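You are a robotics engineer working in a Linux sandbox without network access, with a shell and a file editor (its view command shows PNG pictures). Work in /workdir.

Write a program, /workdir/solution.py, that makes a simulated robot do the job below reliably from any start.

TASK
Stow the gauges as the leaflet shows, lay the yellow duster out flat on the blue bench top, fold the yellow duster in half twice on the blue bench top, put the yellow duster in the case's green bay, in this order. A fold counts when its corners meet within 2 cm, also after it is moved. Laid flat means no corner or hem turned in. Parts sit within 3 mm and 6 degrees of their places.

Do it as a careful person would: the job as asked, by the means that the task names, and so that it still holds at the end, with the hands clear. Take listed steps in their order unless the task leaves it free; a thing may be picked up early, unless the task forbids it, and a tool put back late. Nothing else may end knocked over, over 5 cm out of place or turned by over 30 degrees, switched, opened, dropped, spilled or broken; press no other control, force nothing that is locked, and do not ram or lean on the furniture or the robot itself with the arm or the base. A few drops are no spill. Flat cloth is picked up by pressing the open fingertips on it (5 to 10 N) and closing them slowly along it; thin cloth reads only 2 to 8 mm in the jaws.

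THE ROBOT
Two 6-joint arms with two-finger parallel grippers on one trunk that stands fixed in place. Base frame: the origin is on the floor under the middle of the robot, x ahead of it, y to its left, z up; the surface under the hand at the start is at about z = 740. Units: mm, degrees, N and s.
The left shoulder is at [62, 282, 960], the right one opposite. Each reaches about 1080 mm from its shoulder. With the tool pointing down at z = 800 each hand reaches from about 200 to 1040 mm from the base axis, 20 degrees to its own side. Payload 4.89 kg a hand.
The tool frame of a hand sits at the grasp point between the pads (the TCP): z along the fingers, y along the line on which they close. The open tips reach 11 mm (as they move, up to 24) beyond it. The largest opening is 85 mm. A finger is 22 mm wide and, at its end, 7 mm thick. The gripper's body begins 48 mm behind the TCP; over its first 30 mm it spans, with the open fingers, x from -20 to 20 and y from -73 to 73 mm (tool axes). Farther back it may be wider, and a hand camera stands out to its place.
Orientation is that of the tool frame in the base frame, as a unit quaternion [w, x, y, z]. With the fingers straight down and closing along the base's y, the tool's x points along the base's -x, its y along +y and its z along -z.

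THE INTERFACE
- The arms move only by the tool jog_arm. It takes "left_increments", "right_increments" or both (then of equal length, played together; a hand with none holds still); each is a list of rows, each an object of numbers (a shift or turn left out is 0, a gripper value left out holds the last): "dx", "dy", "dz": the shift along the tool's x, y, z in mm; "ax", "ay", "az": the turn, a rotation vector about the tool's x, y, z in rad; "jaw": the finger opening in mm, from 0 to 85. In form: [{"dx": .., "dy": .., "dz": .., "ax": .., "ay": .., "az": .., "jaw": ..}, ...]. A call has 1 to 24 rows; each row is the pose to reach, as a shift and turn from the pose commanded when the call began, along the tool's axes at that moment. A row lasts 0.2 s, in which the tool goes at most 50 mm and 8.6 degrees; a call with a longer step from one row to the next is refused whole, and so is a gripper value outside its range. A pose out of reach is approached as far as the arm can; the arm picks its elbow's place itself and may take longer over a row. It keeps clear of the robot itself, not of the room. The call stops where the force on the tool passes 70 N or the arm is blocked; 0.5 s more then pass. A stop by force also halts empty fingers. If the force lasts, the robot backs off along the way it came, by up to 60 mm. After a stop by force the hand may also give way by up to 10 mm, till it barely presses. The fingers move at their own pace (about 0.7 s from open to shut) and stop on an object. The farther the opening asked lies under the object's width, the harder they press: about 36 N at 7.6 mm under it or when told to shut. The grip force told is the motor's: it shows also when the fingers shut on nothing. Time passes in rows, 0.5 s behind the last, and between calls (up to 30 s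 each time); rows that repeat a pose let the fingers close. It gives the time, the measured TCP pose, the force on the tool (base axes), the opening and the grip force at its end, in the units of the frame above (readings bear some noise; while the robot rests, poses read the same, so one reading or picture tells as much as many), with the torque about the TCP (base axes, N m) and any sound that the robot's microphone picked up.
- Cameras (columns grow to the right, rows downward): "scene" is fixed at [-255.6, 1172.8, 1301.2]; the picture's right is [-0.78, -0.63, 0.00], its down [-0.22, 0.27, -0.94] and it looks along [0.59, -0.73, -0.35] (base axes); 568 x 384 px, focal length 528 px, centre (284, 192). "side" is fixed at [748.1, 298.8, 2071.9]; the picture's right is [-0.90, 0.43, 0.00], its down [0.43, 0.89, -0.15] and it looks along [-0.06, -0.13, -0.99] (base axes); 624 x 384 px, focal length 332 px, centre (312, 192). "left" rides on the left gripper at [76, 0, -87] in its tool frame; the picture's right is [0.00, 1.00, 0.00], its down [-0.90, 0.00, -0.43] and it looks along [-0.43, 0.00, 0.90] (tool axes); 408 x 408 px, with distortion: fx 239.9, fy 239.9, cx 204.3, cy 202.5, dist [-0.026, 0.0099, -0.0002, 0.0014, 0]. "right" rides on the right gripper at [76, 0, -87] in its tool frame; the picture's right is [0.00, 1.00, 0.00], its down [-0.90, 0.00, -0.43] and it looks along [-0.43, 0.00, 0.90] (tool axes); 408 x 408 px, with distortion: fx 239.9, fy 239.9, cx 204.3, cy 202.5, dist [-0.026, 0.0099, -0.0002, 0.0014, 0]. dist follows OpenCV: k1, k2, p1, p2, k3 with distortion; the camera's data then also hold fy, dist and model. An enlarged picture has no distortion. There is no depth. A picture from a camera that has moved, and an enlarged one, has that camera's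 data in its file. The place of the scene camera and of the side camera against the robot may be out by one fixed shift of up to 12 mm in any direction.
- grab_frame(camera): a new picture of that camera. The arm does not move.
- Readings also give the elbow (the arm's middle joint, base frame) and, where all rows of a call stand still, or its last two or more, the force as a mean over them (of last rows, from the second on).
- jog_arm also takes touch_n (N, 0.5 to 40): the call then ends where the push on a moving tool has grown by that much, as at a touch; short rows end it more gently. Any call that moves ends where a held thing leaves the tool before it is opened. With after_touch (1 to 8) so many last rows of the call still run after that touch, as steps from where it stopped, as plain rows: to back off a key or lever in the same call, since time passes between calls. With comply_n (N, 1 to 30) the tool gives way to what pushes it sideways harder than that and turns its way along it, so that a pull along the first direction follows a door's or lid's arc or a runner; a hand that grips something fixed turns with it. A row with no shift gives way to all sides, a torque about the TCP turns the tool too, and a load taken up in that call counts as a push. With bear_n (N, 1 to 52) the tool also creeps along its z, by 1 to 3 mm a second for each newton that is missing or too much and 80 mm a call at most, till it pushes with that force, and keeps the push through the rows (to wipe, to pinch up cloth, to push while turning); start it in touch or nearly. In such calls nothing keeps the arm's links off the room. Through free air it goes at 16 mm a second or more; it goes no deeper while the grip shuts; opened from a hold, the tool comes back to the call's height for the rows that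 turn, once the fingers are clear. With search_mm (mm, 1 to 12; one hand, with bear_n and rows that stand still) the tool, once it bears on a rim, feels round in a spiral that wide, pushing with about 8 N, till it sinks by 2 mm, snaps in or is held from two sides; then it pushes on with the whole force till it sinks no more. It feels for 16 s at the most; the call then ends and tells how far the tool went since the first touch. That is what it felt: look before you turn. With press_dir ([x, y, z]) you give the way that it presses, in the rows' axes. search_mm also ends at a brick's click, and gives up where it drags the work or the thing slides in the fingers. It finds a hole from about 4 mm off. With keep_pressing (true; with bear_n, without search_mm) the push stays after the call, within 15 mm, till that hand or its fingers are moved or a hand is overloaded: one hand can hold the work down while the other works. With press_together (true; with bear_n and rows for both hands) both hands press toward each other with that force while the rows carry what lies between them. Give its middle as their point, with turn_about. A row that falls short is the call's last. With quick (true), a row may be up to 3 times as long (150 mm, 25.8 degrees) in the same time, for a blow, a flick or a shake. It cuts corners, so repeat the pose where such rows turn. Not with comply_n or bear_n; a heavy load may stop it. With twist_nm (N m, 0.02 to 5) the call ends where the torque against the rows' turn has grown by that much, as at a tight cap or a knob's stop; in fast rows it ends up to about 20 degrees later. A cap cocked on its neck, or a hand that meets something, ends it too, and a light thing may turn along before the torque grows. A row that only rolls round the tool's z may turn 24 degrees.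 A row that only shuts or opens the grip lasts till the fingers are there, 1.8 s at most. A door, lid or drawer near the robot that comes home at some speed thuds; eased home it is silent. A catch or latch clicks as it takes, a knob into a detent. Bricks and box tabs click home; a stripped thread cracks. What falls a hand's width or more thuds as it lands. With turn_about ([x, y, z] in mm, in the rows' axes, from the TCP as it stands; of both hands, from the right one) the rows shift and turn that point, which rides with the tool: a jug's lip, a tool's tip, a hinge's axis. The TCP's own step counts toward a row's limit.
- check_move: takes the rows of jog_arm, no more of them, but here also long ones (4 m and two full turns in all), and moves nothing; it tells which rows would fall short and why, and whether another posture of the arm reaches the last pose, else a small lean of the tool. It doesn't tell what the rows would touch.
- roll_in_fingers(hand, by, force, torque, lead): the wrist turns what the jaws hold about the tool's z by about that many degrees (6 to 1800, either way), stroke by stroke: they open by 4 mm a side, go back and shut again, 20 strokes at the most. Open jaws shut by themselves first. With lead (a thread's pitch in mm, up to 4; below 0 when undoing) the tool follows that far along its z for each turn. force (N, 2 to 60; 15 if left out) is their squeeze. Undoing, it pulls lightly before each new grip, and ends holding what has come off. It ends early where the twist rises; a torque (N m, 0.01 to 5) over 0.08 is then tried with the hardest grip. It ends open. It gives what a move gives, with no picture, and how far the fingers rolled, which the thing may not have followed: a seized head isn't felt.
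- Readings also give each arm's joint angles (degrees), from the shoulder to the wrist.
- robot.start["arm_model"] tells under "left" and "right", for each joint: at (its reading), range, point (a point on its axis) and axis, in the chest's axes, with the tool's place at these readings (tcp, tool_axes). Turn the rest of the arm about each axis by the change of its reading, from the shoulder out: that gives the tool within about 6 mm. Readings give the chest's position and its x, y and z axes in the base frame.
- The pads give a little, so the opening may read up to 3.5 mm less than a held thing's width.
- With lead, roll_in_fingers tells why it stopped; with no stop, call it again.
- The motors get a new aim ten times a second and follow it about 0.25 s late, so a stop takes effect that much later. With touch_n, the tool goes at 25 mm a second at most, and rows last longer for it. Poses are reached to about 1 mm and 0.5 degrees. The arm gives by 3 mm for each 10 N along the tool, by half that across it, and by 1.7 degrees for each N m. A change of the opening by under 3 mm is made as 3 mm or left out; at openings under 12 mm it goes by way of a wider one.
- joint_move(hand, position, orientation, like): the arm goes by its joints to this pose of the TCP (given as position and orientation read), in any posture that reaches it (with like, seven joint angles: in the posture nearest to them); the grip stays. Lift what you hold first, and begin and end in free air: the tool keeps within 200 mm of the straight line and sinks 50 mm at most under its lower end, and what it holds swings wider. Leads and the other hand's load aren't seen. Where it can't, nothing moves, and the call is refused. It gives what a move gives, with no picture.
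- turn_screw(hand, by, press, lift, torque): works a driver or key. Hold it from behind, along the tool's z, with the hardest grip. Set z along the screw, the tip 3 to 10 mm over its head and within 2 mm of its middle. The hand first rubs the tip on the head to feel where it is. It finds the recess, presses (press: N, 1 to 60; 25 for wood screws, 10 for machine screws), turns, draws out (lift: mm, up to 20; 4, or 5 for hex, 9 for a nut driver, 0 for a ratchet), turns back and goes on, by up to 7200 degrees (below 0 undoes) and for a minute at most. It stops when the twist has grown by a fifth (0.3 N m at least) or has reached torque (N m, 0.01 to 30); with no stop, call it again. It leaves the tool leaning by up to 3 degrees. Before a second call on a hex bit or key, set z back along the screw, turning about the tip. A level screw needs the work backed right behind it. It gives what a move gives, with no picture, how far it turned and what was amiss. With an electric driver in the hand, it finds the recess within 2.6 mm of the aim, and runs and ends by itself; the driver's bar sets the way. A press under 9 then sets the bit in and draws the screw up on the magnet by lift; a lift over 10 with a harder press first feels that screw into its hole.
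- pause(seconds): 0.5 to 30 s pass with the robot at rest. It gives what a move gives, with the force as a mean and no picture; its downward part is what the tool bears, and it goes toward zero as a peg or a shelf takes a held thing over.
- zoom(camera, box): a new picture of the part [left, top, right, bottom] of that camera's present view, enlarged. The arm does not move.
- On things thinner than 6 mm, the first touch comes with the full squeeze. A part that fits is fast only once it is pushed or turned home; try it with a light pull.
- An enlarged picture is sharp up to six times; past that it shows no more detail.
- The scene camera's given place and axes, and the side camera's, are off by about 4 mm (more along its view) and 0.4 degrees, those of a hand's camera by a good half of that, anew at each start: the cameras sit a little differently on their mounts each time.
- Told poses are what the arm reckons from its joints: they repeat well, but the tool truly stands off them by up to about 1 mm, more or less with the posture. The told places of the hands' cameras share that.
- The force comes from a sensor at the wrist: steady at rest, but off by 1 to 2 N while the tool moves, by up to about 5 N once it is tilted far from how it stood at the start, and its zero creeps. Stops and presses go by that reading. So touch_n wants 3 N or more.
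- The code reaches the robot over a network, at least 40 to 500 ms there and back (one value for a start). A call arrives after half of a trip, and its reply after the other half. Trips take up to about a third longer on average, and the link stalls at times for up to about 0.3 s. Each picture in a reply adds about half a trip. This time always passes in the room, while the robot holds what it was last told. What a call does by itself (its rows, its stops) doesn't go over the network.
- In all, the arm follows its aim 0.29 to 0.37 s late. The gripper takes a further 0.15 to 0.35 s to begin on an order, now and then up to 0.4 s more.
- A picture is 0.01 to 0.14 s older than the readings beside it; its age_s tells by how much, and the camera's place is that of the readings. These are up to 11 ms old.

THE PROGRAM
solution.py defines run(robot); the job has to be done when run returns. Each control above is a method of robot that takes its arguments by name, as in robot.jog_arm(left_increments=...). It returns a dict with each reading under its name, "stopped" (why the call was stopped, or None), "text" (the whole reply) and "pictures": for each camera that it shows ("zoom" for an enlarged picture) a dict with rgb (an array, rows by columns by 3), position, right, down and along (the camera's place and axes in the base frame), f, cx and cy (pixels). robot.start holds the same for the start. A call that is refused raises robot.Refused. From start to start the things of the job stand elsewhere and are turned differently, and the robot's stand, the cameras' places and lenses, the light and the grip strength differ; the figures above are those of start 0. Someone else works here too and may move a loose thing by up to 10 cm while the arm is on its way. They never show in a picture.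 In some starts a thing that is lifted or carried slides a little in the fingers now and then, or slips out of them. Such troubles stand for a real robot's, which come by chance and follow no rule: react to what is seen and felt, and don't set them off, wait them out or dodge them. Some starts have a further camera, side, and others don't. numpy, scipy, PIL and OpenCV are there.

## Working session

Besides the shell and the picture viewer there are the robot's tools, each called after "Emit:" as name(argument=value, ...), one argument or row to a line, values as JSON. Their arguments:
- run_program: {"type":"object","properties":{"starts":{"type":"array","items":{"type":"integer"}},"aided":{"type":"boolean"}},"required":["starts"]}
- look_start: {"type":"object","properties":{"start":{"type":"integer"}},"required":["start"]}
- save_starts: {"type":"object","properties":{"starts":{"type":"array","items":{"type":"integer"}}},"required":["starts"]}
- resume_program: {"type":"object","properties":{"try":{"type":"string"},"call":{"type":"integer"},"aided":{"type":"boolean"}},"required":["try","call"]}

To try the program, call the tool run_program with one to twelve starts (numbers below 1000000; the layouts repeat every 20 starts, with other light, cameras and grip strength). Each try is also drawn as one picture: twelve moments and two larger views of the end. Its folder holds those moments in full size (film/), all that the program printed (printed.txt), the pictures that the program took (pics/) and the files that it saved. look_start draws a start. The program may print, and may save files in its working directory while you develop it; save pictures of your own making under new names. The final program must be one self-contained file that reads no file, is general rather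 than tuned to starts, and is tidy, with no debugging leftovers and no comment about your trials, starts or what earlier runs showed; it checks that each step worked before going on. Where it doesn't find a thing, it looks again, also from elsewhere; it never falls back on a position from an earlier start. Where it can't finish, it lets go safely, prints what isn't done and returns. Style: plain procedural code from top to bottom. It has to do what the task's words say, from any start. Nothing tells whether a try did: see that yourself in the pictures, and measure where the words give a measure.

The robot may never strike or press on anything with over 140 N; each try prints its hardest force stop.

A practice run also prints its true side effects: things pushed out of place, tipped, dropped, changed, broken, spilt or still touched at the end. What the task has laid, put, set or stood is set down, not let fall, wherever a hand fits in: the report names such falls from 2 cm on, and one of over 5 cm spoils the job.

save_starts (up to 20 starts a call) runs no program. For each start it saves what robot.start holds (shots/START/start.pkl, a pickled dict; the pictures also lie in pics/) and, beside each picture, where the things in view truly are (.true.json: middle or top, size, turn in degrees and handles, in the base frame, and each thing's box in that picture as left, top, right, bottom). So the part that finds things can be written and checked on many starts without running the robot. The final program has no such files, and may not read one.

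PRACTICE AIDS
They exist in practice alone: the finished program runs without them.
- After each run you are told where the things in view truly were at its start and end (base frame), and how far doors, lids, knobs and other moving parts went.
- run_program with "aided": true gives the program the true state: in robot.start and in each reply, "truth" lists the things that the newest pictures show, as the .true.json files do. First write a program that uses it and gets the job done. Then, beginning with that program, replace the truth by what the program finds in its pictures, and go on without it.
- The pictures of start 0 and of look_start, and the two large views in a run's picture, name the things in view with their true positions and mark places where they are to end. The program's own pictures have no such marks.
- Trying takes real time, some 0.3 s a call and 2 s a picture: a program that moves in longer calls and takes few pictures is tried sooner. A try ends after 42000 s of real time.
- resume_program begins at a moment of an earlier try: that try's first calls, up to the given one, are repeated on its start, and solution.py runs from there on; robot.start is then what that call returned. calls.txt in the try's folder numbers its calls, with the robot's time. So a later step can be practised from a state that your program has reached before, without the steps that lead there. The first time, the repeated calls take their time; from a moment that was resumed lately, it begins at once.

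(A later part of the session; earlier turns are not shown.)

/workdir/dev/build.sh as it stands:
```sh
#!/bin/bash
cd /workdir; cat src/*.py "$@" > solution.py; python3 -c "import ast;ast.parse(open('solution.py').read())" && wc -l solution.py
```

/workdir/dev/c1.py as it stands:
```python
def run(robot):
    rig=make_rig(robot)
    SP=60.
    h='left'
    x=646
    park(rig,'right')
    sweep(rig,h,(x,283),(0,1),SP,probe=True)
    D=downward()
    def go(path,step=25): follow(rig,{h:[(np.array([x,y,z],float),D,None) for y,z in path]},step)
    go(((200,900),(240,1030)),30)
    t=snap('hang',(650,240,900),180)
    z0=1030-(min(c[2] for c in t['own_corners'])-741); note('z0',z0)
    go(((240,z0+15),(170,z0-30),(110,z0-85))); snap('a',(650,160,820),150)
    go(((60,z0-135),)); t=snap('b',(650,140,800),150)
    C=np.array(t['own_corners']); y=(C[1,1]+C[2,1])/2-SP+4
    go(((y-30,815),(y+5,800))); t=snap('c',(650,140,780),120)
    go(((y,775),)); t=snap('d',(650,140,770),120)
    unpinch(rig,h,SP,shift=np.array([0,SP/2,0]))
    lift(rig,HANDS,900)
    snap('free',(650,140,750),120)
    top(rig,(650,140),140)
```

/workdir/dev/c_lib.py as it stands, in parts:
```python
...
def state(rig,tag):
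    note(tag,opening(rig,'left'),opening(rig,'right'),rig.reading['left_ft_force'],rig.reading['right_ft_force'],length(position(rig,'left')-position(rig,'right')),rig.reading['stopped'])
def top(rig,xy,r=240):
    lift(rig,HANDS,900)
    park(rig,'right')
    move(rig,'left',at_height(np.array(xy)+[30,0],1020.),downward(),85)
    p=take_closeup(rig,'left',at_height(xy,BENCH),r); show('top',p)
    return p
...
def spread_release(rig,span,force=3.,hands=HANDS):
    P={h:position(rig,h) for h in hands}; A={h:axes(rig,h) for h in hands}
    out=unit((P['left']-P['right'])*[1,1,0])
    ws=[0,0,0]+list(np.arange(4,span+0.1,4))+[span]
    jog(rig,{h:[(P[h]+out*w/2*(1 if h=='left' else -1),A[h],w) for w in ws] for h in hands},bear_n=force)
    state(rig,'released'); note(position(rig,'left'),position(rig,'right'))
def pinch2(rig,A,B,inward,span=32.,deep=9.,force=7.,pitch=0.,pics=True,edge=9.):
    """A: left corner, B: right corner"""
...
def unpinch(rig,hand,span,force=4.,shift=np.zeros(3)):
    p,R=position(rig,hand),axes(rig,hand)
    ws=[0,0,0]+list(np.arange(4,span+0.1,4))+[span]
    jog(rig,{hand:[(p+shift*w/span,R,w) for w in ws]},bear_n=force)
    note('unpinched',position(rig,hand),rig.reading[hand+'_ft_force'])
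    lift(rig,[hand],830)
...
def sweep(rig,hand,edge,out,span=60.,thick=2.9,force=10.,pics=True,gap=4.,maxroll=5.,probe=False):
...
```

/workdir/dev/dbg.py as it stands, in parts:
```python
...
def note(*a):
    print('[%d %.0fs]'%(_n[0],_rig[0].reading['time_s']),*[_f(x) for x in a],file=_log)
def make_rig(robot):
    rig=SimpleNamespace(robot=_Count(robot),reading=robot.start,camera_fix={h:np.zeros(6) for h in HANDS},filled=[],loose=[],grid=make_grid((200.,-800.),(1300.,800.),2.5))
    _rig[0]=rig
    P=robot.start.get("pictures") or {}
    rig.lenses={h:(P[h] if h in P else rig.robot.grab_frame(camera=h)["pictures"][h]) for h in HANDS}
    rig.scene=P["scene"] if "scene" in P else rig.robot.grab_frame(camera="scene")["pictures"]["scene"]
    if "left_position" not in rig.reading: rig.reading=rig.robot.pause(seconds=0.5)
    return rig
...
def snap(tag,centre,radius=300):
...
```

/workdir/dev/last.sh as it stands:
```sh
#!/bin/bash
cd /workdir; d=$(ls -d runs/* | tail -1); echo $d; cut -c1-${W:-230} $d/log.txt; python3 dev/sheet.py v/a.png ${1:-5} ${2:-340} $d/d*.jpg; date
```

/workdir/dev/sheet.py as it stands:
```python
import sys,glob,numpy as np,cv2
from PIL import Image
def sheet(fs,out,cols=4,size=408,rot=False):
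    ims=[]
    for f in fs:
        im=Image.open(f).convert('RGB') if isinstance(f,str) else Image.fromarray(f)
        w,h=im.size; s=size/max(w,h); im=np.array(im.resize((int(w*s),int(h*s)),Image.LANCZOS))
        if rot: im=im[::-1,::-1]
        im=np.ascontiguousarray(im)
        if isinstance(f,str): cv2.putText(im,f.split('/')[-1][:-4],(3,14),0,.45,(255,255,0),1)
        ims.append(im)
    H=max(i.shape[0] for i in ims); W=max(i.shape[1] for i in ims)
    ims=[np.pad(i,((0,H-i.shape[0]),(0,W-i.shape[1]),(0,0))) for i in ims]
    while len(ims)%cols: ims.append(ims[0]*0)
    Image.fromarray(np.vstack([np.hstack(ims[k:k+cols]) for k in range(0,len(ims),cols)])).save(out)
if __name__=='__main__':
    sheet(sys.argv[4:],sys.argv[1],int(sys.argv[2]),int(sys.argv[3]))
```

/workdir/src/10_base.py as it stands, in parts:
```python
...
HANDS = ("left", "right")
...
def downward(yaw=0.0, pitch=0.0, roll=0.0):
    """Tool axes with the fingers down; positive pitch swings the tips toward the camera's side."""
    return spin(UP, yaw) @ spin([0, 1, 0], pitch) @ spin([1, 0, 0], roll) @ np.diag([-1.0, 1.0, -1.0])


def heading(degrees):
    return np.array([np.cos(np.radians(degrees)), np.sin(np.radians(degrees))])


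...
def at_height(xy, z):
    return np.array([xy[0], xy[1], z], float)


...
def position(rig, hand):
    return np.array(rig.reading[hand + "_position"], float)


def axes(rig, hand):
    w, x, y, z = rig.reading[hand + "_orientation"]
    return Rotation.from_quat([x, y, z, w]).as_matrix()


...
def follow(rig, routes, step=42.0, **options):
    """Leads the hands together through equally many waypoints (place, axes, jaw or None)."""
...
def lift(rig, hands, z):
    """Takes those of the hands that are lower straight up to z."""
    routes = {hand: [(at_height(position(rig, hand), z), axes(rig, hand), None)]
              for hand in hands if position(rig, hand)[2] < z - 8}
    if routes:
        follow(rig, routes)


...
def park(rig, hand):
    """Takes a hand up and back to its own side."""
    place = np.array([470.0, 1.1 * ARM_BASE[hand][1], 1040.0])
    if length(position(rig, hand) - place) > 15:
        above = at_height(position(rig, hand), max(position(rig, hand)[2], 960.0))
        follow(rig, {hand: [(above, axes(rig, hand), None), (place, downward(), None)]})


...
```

Emit:
resume_program(
  try="018_start42",
  call=285,
  aided=true,
)

```text
start 42: the program ran to its end; ended at 621 s after 32 calls; force stops 0; side effects: none; picture: runs/020_start42/film.png
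truly, at the start (base frame, mm): small setting ring middle [357.0, -471.0, 748.0], turned 126.0 degrees; small master plug middle [652.0, -37.0, 762.0], turned -32.0 degrees; middle setting ring middle [677.0, -417.0, 748.0], turned -143.0 degrees; middle master plug middle [782.0, 44.0, 762.0], turned 101.0 degrees; large setting ring middle [460.0, -417.0, 748.0], turned -4.0 degrees; large master plug middle [658.0, 90.0, 762.0], turned -133.0 degrees; small vee block middle [746.0, -66.0, 755.0], turned -91.0 degrees; small vee block middle [555.0, -51.0, 755.0], turned 112.0 degrees; cylinder square middle [484.0, -98.0, 763.0], turned 71.0 degrees; yellow duster middle [455.0, 289.0, 756.0], its own corners [[487.0, 356.0, 741.0], [539.0, 242.0, 749.0], [470.0, 154.0, 741.0], [343.0, 365.0, 741.0]], 42% lying open; blue bench top top [650.0, -60.0, 740.0], turned -90.0 degrees; case's green bay top [443.0, -270.0, 750.0], turned -90.0 degrees; wooden case middle [515.0, -270.0, 757.0], turned -90.0 degrees
truly, at the end (base frame, mm): small setting ring middle [564.0, -202.0, 770.0], turned 125.0 degrees; small master plug middle [659.0, -205.0, 772.0], turned -31.0 degrees; middle setting ring middle [563.0, -262.0, 770.0], turned -145.0 degrees; middle master plug middle [659.0, -266.0, 772.0], turned 102.0 degrees; large setting ring middle [563.0, -328.0, 770.0], turned -5.0 degrees; large master plug middle [659.0, -329.0, 772.0], turned -134.0 degrees; small vee block middle [613.0, -232.0, 765.0], turned 90.0 degrees; small vee block middle [613.0, -300.0, 765.0], turned -91.0 degrees; cylinder square middle [612.0, -345.0, 773.0], turned 69.0 degrees; yellow duster middle [627.0, 152.0, 751.0], its own corners [[715.0, 188.0, 741.0], [707.0, 195.0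, 741.0], [651.0, 234.0, 742.0], [527.0, 174.0, 741.0]], 32% lying open; blue bench top top [650.0, -60.0, 740.0], turned -90.0 degrees; case's green bay top [440.0, -266.0, 750.0], turned -90.0 degrees; wooden case middle [511.0, -266.0, 757.0], turned -90.0 degrees
```

```bash
cd /workdir && dev/last.sh 5 360; tail -1 runs/020*/calls.txt
```

```text
runs/020_start42
[6 578s] pressed 0 [ 1.  -1.1  0.5] [-0.2 -1.2  9.2] [-0.33  0.03 -0.01]
[7 580s] pressed 1.5 [-0.2   0.22  1.49] [ 0.4 -0.4  8.7] [-0.08  0.05 -0.05]
[8 582s] pressed 3 [0.   0.85 2.49] [-1.7  1.4  9.3] [ 0.34  0.01 -0.02]
[9 585s] pressed 4.5 [0.1  0.81 4.21] [-2.3  1.8  9.5] [0.41 0.03 0.  ]
[10 587s] pressed None [0.1  0.11 2.61] [-1.6  1.6  9. ] [ 0.35 -0.04  0.  ]
[12 590s] half [0.   0.62 2.83] [0.1 5.8 9.4] [ 0.33  0.   -0.03]
[14 594s] shut 12.5 [-0.4, 3.1, 8.9]
[15 596s] up 12.0
[18 599s] TRUTH hang {'centre': [635.0, 235.0, 876.0], 'top_z': 1027.0, 'own_corners': [[689.0, 273.0, 987.0], [697.0, 231.0, 769.0], [668.0, 209.0, 743.0], [610.0, 282.0, 837.0]], 'lies_open': 0.13}
[18 599s] z0 1028.0
[20 602s] TRUTH a {'centre': [629.0, 135.0, 807.0], 'top_z': 939.0, 'own_corners': [[693.0, 144.0, 901.0], [702.0, 166.0, 741.0], [651.0, 209.0, 742.0], [568.0, 183.0, 766.0]], 'lies_open': 0.2}
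[22 605s] TRUTH b {'centre': [626.0, 112.0, 781.0], 'top_z': 890.0, 'own_corners': [[690.0, 93.0, 851.0], [703.0, 170.0, 741.0], [650.0, 211.0, 741.0], [528.0, 139.0, 749.0]], 'lies_open': 0.28}
[24 607s] TRUTH c {'centre': [625.0, 125.0, 757.0], 'top_z': 799.0, 'own_corners': [[677.0, 165.0, 750.0], [704.0, 170.0, 741.0], [650.0, 211.0, 741.0], [527.0, 139.0, 741.0]], 'lies_open': 0.29}
[26 609s] TRUTH d {'centre': [626.0, 123.0, 752.0], 'top_z': 781.0, 'own_corners': [[684.0, 166.0, 742.0], [704.0, 170.0, 741.0], [650.0, 211.0, 741.0], [526.0, 138.0, 741.0]], 'lies_open': 0.29}
[27 615s] unpinched [646.4 164.  762.7] [-0.4, -0.8, 3.2]
[30 618s] TRUTH free {'centre': [627.0, 152.0, 751.0], 'top_z': 780.0, 'own_corners': [[715.0, 188.0, 741.0], [707.0, 195.0, 741.0], [651.0, 234.0, 742.0], [527.0, 174.0, 741.0]], 'lies_open': 0.32}
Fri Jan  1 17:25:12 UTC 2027
317 620.3 s zoom
```

View /workdir/v/a.png

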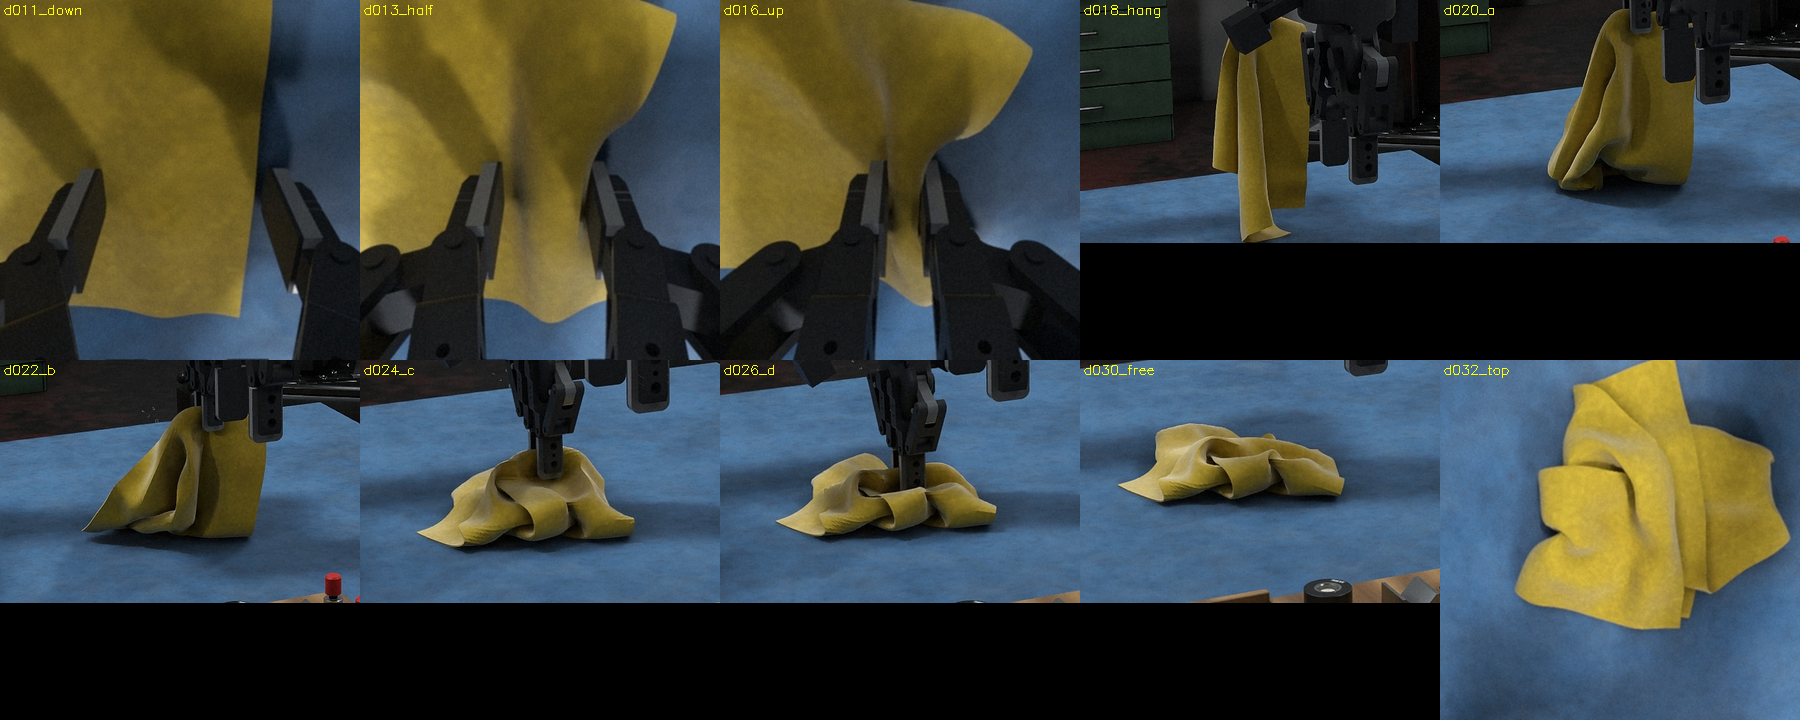

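```bash
cd /workdir && python3 - <<'E'
s=open('dev/c1.py').read()
s=s.replace("sweep(rig,h,(x,283),(0,1),SP,probe=True)","sweep(rig,h,(x,283),(0,1),SP,thick=1.7,force=16.,maxroll=3.)")
s=s[:s.index("    z0=1030")]
s=s.replace("    go(((200,900),(240,1030)),30)\n","    go(((215,830),),20); snap('low',(650,215,790),100)\n    go(((200,900),(240,1030)),30)\n")
open('dev/c1.py','w').write(s)
E
dev/build.sh dev/dbg.py dev/c_lib.py dev/c1.py
```

```text
1095 solution.py
```

Emit:
resume_program(
  try="018_start42",
  call=285,
  aided=true,
)

```text
start 42: the program ran to its end; ended at 594 s after 16 calls; force stops 0; side effects: gc duster is still touched; picture: runs/021_start42/film.png
truly, at the start (base frame, mm): small setting ring middle [357.0, -471.0, 748.0], turned 126.0 degrees; small master plug middle [652.0, -37.0, 762.0], turned -32.0 degrees; middle setting ring middle [677.0, -417.0, 748.0], turned -143.0 degrees; middle master plug middle [782.0, 44.0, 762.0], turned 101.0 degrees; large setting ring middle [460.0, -417.0, 748.0], turned -4.0 degrees; large master plug middle [658.0, 90.0, 762.0], turned -133.0 degrees; small vee block middle [746.0, -66.0, 755.0], turned -91.0 degrees; small vee block middle [555.0, -51.0, 755.0], turned 112.0 degrees; cylinder square middle [484.0, -98.0, 763.0], turned 71.0 degrees; yellow duster middle [455.0, 289.0, 756.0], its own corners [[487.0, 356.0, 741.0], [539.0, 242.0, 749.0], [470.0, 154.0, 741.0], [343.0, 365.0, 741.0]], 42% lying open; blue bench top top [650.0, -60.0, 740.0], turned -90.0 degrees; case's green bay top [443.0, -270.0, 750.0], turned -90.0 degrees; wooden case middle [515.0, -270.0, 757.0], turned -90.0 degrees
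truly, at the end (base frame, mm): small setting ring middle [564.0, -202.0, 770.0], turned 125.0 degrees; small master plug middle [659.0, -205.0, 772.0], turned -31.0 degrees; middle setting ring middle [563.0, -262.0, 770.0], turned -145.0 degrees; middle master plug middle [659.0, -266.0, 772.0], turned 102.0 degrees; large setting ring middle [563.0, -328.0, 770.0], turned -5.0 degrees; large master plug middle [659.0, -329.0, 772.0], turned -134.0 degrees; small vee block middle [613.0, -232.0, 765.0], turned 90.0 degrees; small vee block middle [613.0, -300.0, 765.0], turned -91.0 degrees; cylinder square middle [612.0, -345.0, 773.0], turned 69.0 degrees; yellow duster middle [644.0, 241.0, 900.0], its own corners [[696.0, 273.0, 993.0], [690.0, 239.0, 767.0], [680.0, 250.0, 743.0], [702.0, 267.0, 994.0]], 9% lying open; blue bench top top [650.0, -60.0, 740.0], turned -90.0 degrees; case's green bay top [440.0, -266.0, 750.0], turned -90.0 degrees; wooden case middle [511.0, -266.0, 757.0], turned -90.0 degrees
```

```bash
cd /workdir && dev/last.sh 5 360; tail -1 runs/021*/calls.txt
```

```text
runs/021_start42
[6 578s] pressed None [0.3  0.13 1.17] [-4.9  0.9 16.8] [0.07 0.   0.07]
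[8 582s] half [1.4 0.5 1.3] [-0.7  3.5 15.5] [ 0.18  0.05 -0.03]
[10 586s] shut 12.5 [0.8, 1.9, 14.9]
[11 588s] up 8.3
[14 590s] TRUTH low {'centre': [648.0, 135.0, 763.0], 'top_z': 835.0, 'own_corners': [[693.0, 257.0, 798.0], [713.0, 6.0, 744.0], [718.0, 1.0, 743.0], [692.0, 254.0, 798.0]], 'lies_open': 0.42}
[16 593s] TRUTH hang {'centre': [643.0, 236.0, 901.0], 'top_z': 1035.0, 'own_corners': [[696.0, 273.0, 993.0], [689.0, 233.0, 767.0], [678.0, 242.0, 743.0], [701.0, 267.0, 995.0]], 'lies_open': 0.09}
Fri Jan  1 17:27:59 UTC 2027
301 593.6 s zoom
```

View /workdir/v/a.png

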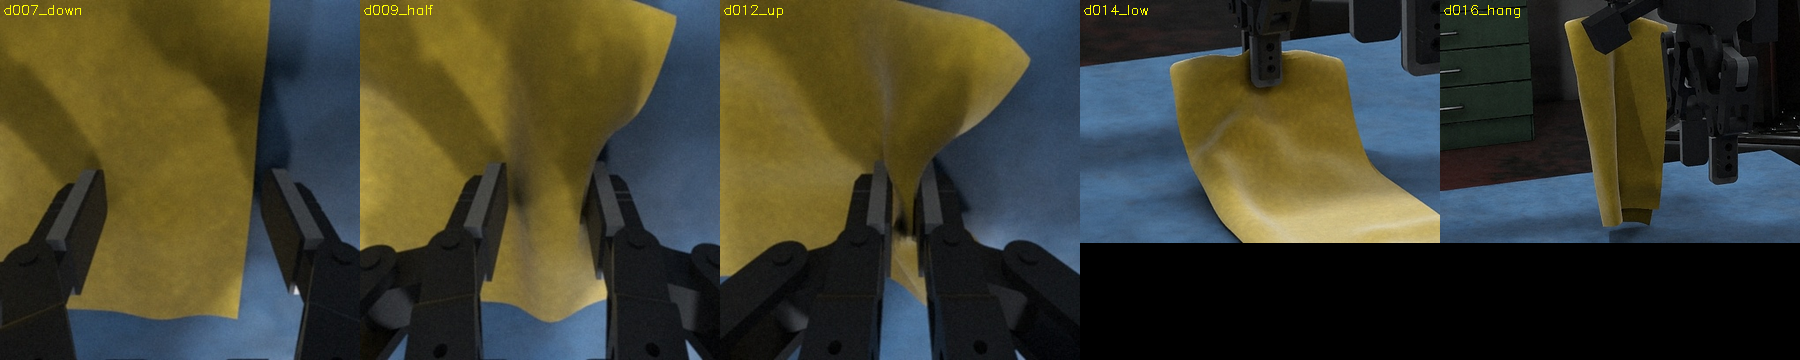

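```bash
cd /workdir
cat > dev/c1.py <<'E'
def run(robot):
    rig=make_rig(robot)
    SP=60.
    h='left'
    x=646
    D=downward()
    def go(path,step=25): follow(rig,{h:[(np.array([x,y,z],float),D,None) for y,z in path]},step)
    z0=1025
    go(((280,1060),))
    t=snap('hang',(650,280,900),180)
    go(((280,z0+15),(200,z0-25),(125,z0-85))); snap('a',(650,160,820),150)
    go(((70,z0-135),)); t=snap('b',(650,140,800),150)
    C=np.array(t['own_corners']); y=(C[1,1]+C[2,1])/2-SP+4
    go(((y-30,815),(y+5,800))); t=snap('c',(650,140,780),120)
    go(((y,775),)); t=snap('d',(650,140,770),120)
    unpinch(rig,h,SP,shift=np.array([0,SP/2,0]))
    lift(rig,HANDS,900)
    snap('free',(650,140,750),120)
    top(rig,(650,140),140)
E
dev/build.sh dev/dbg.py dev/c_lib.py dev/c1.py
```

```text
1102 solution.py
```

Emit:
resume_program(
  try="021_start42",
  call=301,
  aided=true,
)

```text
start 42: the program ran to its end; ended at 618 s after 19 calls; force stops 0; side effects: none; picture: runs/022_start42/film.png
truly, at the start (base frame, mm): small setting ring middle [357.0, -471.0, 748.0], turned 126.0 degrees; small master plug middle [652.0, -37.0, 762.0], turned -32.0 degrees; middle setting ring middle [677.0, -417.0, 748.0], turned -143.0 degrees; middle master plug middle [782.0, 44.0, 762.0], turned 101.0 degrees; large setting ring middle [460.0, -417.0, 748.0], turned -4.0 degrees; large master plug middle [658.0, 90.0, 762.0], turned -133.0 degrees; small vee block middle [746.0, -66.0, 755.0], turned -91.0 degrees; small vee block middle [555.0, -51.0, 755.0], turned 112.0 degrees; cylinder square middle [484.0, -98.0, 763.0], turned 71.0 degrees; yellow duster middle [455.0, 289.0, 756.0], its own corners [[487.0, 356.0, 741.0], [539.0, 242.0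, 749.0], [470.0, 154.0, 741.0], [343.0, 365.0, 741.0]], 42% lying open; blue bench top top [650.0, -60.0, 740.0], turned -90.0 degrees; case's green bay top [443.0, -270.0, 750.0], turned -90.0 degrees; wooden case middle [515.0, -270.0, 757.0], turned -90.0 degrees
truly, at the end (base frame, mm): small setting ring middle [564.0, -202.0, 770.0], turned 125.0 degrees; small master plug middle [659.0, -205.0, 772.0], turned -31.0 degrees; middle setting ring middle [563.0, -262.0, 770.0], turned -145.0 degrees; middle master plug middle [659.0, -266.0, 772.0], turned 102.0 degrees; large setting ring middle [563.0, -328.0, 770.0], turned -5.0 degrees; large master plug middle [659.0, -329.0, 772.0], turned -134.0 degrees; small vee block middle [613.0, -232.0, 765.0], turned 90.0 degrees; small vee block middle [613.0, -300.0, 765.0], turned -91.0 degrees; cylinder square middle [612.0, -345.0, 773.0], turned 69.0 degrees; yellow duster middle [635.0, 151.0, 751.0], its own corners [[708.0, 218.0, 741.0], [683.0, 209.0, 741.0], [651.0, 247.0, 741.0], [713.0, 197.0, 741.0]], 26% lying open; blue bench top top [650.0, -60.0, 740.0], turned -90.0 degrees; case's green bay top [440.0, -266.0, 750.0], turned -90.0 degrees; wooden case middle [511.0, -266.0, 757.0], turned -90.0 degrees
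```

```bash
cd /workdir && dev/last.sh 4 400; tail -1 runs/022*/calls.txt
```

```text
runs/022_start42
[5 597s] TRUTH hang {'centre': [644.0, 278.0, 930.0], 'top_z': 1065.0, 'own_corners': [[698.0, 313.0, 1023.0], [681.0, 258.0, 797.0], [671.0, 270.0, 773.0], [703.0, 307.0, 1024.0]], 'lies_open': 0.09}
[7 600s] TRUTH a {'centre': [636.0, 159.0, 827.0], 'top_z': 943.0, 'own_corners': [[698.0, 158.0, 903.0], [693.0, 214.0, 741.0], [680.0, 265.0, 741.0], [704.0, 151.0, 904.0]], 'lies_open': 0.21}
[9 602s] TRUTH b {'centre': [634.0, 110.0, 791.0], 'top_z': 894.0, 'own_corners': [[696.0, 101.0, 851.0], [679.0, 206.0, 741.0], [647.0, 243.0, 741.0], [704.0, 94.0, 853.0]], 'lies_open': 0.26}
[11 605s] TRUTH c {'centre': [633.0, 147.0, 758.0], 'top_z': 805.0, 'own_corners': [[691.0, 206.0, 757.0], [679.0, 207.0, 741.0], [647.0, 243.0, 741.0], [704.0, 197.0, 761.0]], 'lies_open': 0.25}
[13 607s] TRUTH d {'centre': [635.0, 145.0, 752.0], 'top_z': 791.0, 'own_corners': [[695.0, 206.0, 741.0], [682.0, 204.0, 741.0], [651.0, 242.0, 741.0], [707.0, 193.0, 741.0]], 'lies_open': 0.25}
[14 612s] unpinched [645.6 198.9 762.7] [0.3, -0.7, 3.0]
[17 615s] TRUTH free {'centre': [635.0, 151.0, 751.0], 'top_z': 792.0, 'own_corners': [[708.0, 218.0, 741.0], [683.0, 209.0, 741.0], [651.0, 247.0, 741.0], [713.0, 197.0, 741.0]], 'lies_open': 0.26}
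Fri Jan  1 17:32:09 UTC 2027
320 618.1 s zoom
```

View /workdir/v/a.png

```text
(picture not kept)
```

```bash
cd /workdir
cat >> dev/c_lib.py <<'E'
def pair(rig,pts,yaw,step=25,**o):
    """pts: (mid xy, z, half, yaw, pitch)"""
    R={h:[] for h in HANDS}
    for mid,z,half,yw,pitch in pts:
        side=heading(yw+90)
        for h,s in zip(HANDS,(1,-1)): R[h].append((at_height(np.array(mid)+s*half*side,z),downward(yw,pitch),None))
    r=follow(rig,R,step,**o)
    note('pair',*[position(rig,h)-R[h][-1][0] for h in HANDS],r)
    return r
E
cat > dev/c1.py <<'E'
def run(robot):
    rig=make_rig(robot)
    SP=52.
    t=snap('start',(600,150,760),180)
    C=np.array(t['own_corners'])[:,:2]
    mid=np.array(t['centre'])[:2]
    pinch2(rig,C[0],C[1],mid-C[1],span=SP,deep=10.,edge=12.,pics=False)
    X=425; Y=300
    pair(rig,[((700,142),900,82,0,-30),((620,200),1050,85,0,-30),((560,230),1050,88,45,-30),((X,Y),1050,90,90,-30)],0,30)
    state(rig,'hang')
    snap('hang',(X,Y,900),220)
    def go(path,pitch,step=25): pair(rig,[((X,Y+y),z,90,90,pitch) for y,z in path],0,step)
    go(((0,1020),(-70,975),(-130,920)),-30)
    go(((-185,865),),-30); t=snap('b',(X,Y-100,820),200)
    go(((-150,850),(-120,825)),-20)
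    C=np.array(t['own_corners'])
    y=(C[2,1]+C[3,1])/2-10-Y
    go(((y-20,795),(y,772)),0); t=snap('d',(X,Y-100,790),200)
    spread_release(rig,SP,4.)
    lift(rig,HANDS,900)
    snap('free',(X,Y-100,760),180)
    park(rig,'right')
    for a in (35,45,55):
      for y in (130,190,250):
        z=np.array([np.cos(np.radians(a)),0,-np.sin(np.radians(a))]); x=np.array([0,1.,0]); R=np.stack([x,np.cross(z,x),z],1)
        P=np.array([300,y,730.])-24*z
        F=axes(rig,'left'); v=np.r_[F.T@(P-position(rig,'left')),Rotation.from_matrix(F.T@R).as_rotvec()]
        r=rig.robot.check_move(left_increments=[dict(zip(("dx","dy","dz","ax","ay","az"),map(float,v)))])
        note(a,y,r['text'][:200].replace('\n',' '))
E
dev/build.sh dev/dbg.py dev/c_lib.py dev/c1.py
```

```text
1121 solution.py
```

Emit:
resume_program(
  try="017_start42",
  call=259,
  aided=true,
)

```text
start 42: the program ran to its end; ended at 571 s after 31 calls; force stops 0; side effects: none; picture: runs/023_start42/film.png
truly, at the start (base frame, mm): small setting ring middle [357.0, -471.0, 748.0], turned 126.0 degrees; small master plug middle [652.0, -37.0, 762.0], turned -32.0 degrees; middle setting ring middle [677.0, -417.0, 748.0], turned -143.0 degrees; middle master plug middle [782.0, 44.0, 762.0], turned 101.0 degrees; large setting ring middle [460.0, -417.0, 748.0], turned -4.0 degrees; large master plug middle [658.0, 90.0, 762.0], turned -133.0 degrees; small vee block middle [746.0, -66.0, 755.0], turned -91.0 degrees; small vee block middle [555.0, -51.0, 755.0], turned 112.0 degrees; cylinder square middle [484.0, -98.0, 763.0], turned 71.0 degrees; yellow duster middle [455.0, 289.0, 756.0], its own corners [[487.0, 356.0, 741.0], [539.0, 242.0, 749.0], [470.0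, 154.0, 741.0], [343.0, 365.0, 741.0]], 42% lying open; blue bench top top [650.0, -60.0, 740.0], turned -90.0 degrees; case's green bay top [443.0, -270.0, 750.0], turned -90.0 degrees; wooden case middle [515.0, -270.0, 757.0], turned -90.0 degrees
truly, at the end (base frame, mm): small setting ring middle [564.0, -202.0, 770.0], turned 125.0 degrees; small master plug middle [659.0, -205.0, 772.0], turned -31.0 degrees; middle setting ring middle [563.0, -262.0, 770.0], turned -145.0 degrees; middle master plug middle [659.0, -266.0, 772.0], turned 102.0 degrees; large setting ring middle [563.0, -328.0, 770.0], turned -5.0 degrees; large master plug middle [659.0, -329.0, 772.0], turned -134.0 degrees; small vee block middle [613.0, -232.0, 765.0], turned 90.0 degrees; small vee block middle [613.0, -300.0, 765.0], turned -91.0 degrees; cylinder square middle [612.0, -345.0, 773.0], turned 69.0 degrees; yellow duster middle [431.0, 188.0, 742.0], its own corners [[289.0, 250.0, 745.0], [571.0, 250.0, 744.0], [575.0, 261.0, 744.0], [288.0, 250.0, 743.0]], 51% lying open; blue bench top top [650.0, -60.0, 740.0], turned -90.0 degrees; case's green bay top [440.0, -266.0, 750.0], turned -90.0 degrees; wooden case middle [511.0, -266.0, 757.0], turned -90.0 degrees
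```

```bash
cd /workdir && dev/last.sh 5 380; tail -1 runs/023*/calls.txt
```

```text
runs/023_start42
[4 524s] TRUTH start {'centre': [609.0, 140.0, 741.0], 'top_z': 753.0, 'own_corners': [[750.0, 285.0, 744.0], [750.0, -1.0, 741.0], [472.0, -3.0, 741.0], [534.0, 227.0, 741.0]], 'lies_open': 0.99}
[7 532s] pressed 52.8 52.0 [-1.4, -0.2, 7.4] [0.8, 0.6, 7.2] 210.0 None
[7 532s] [741.  247.2 762. ] [740.3  37.2 761.8]
[8 536s] shut 2.9 2.9 [0.9, 0.9, 6.0] [1.4, -2.0, 7.2] 159.6 None
[8 536s] [741.1 221.6 765.8] [740.7  62.  765.4]
[9 538s] up 2.9 2.9 [-0.2, -0.2, 0.1] [1.1, 0.0, 0.0] 158.7 None
[11 545s] pair [-0.2 -0.1 -0.3] [-0.7  0.3 -0.2] None
[11 545s] hang 2.9 2.9 [-0.2, 0.3, 0.5] [2.7, -1.9, 0.0] 179.5 None
[12 545s] TRUTH hang {'centre': [427.0, 280.0, 914.0], 'top_z': 1048.0, 'own_corners': [[325.0, 327.0, 1021.0], [520.0, 331.0, 1018.0], [564.0, 285.0, 782.0], [308.0, 297.0, 789.0]], 'lies_open': 0.22}
[13 549s] pair [-0.6 -0.4  0.3] [-0.1  0.4  0.5] None
[14 551s] pair [ 0.3 -0.5  0.4] [-0.2 -0.6 -0.9] None
[15 551s] TRUTH b {'centre': [429.0, 147.0, 772.0], 'top_z': 863.0, 'own_corners': [[325.0, 142.0, 837.0], [520.0, 145.0, 833.0], [568.0, 258.0, 746.0], [289.0, 244.0, 747.0]], 'lies_open': 0.59}
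[16 553s] pair [-0.5  0.1 -0.4] [-0.3  0.2 -0.2] None
[17 555s] pair [ 0.4 -0.1  0.4] [0.6 0.2 0.7] None
[18 555s] TRUTH d {'centre': [428.0, 188.0, 744.0], 'top_z': 765.0, 'own_corners': [[319.0, 248.0, 742.0], [534.0, 249.0, 743.0], [569.0, 259.0, 747.0], [285.0, 249.0, 745.0]], 'lies_open': 0.51}
[19 560s] released 52.0 52.0 [0.9, -0.5, 2.7] [0.2, -0.5, 2.0] 231.3 None
[19 560s] [309.6 241.2 763.3] [540.9 241.2 763.2]
[21 562s] TRUTH free {'centre': [431.0, 188.0, 742.0], 'top_z': 755.0, 'own_corners': [[289.0, 250.0, 745.0], [571.0, 250.0, 744.0], [575.0, 261.0, 744.0], [288.0, 250.0, 743.0]], 'lies_open': 0.51}
[23 567s] 35 130 left hand would fall short: row 1 (row 1: the arm would meet the robot's body; short by 142.0 mm and 133.0 degrees; no clear posture reaches the last pose from here; it does with the tool turned by [0
[24 567s] 35 190 left hand would fall short: row 1 (row 1: the arm would meet the robot's body; short by 124.0 mm and 135.0 degrees; no clear posture reaches the last pose from here; it does with the tool turned by [-
[25 567s] 35 250 left hand would fall short: row 1 (row 1: the arm would meet the robot's body; short by 119.0 mm and 136.0 degrees; no clear posture reaches the last pose from here; it does with the tool turned by [0
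[26 567s] 45 130 every row is in reach
[27 567s] 45 190 left hand would fall short: row 1 (row 1: the arm would meet the robot's body; short by 25.0 mm and 27.0 degrees; no clear posture reaches the last pose from here; it does with the tool turned by [8.0
[28 567s] 45 250 left hand would fall short: row 1 (row 1: the arm would meet the robot's body; short by 58.0 mm and 67.0 degrees; no clear posture reaches the last pose from here; it does with the tool turned by [0.0
[29 567s] 55 130 every row is in reach
[30 567s] 55 190 left hand would fall short: row 1 (row 1: the arm would meet the robot's body; short by 27.0 mm and 31.0 degrees; no clear posture reaches the last pose from here; it does with the tool turned by [9.0
[31 567s] 55 250 left hand would fall short: row 1 (row 1: the arm would meet the robot's body; short by 57.0 mm and 67.0 degrees; no clear posture reaches the last pose from here; it does with the tool turned by [0.0
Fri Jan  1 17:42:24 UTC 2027
290 570.5 s check_move
```

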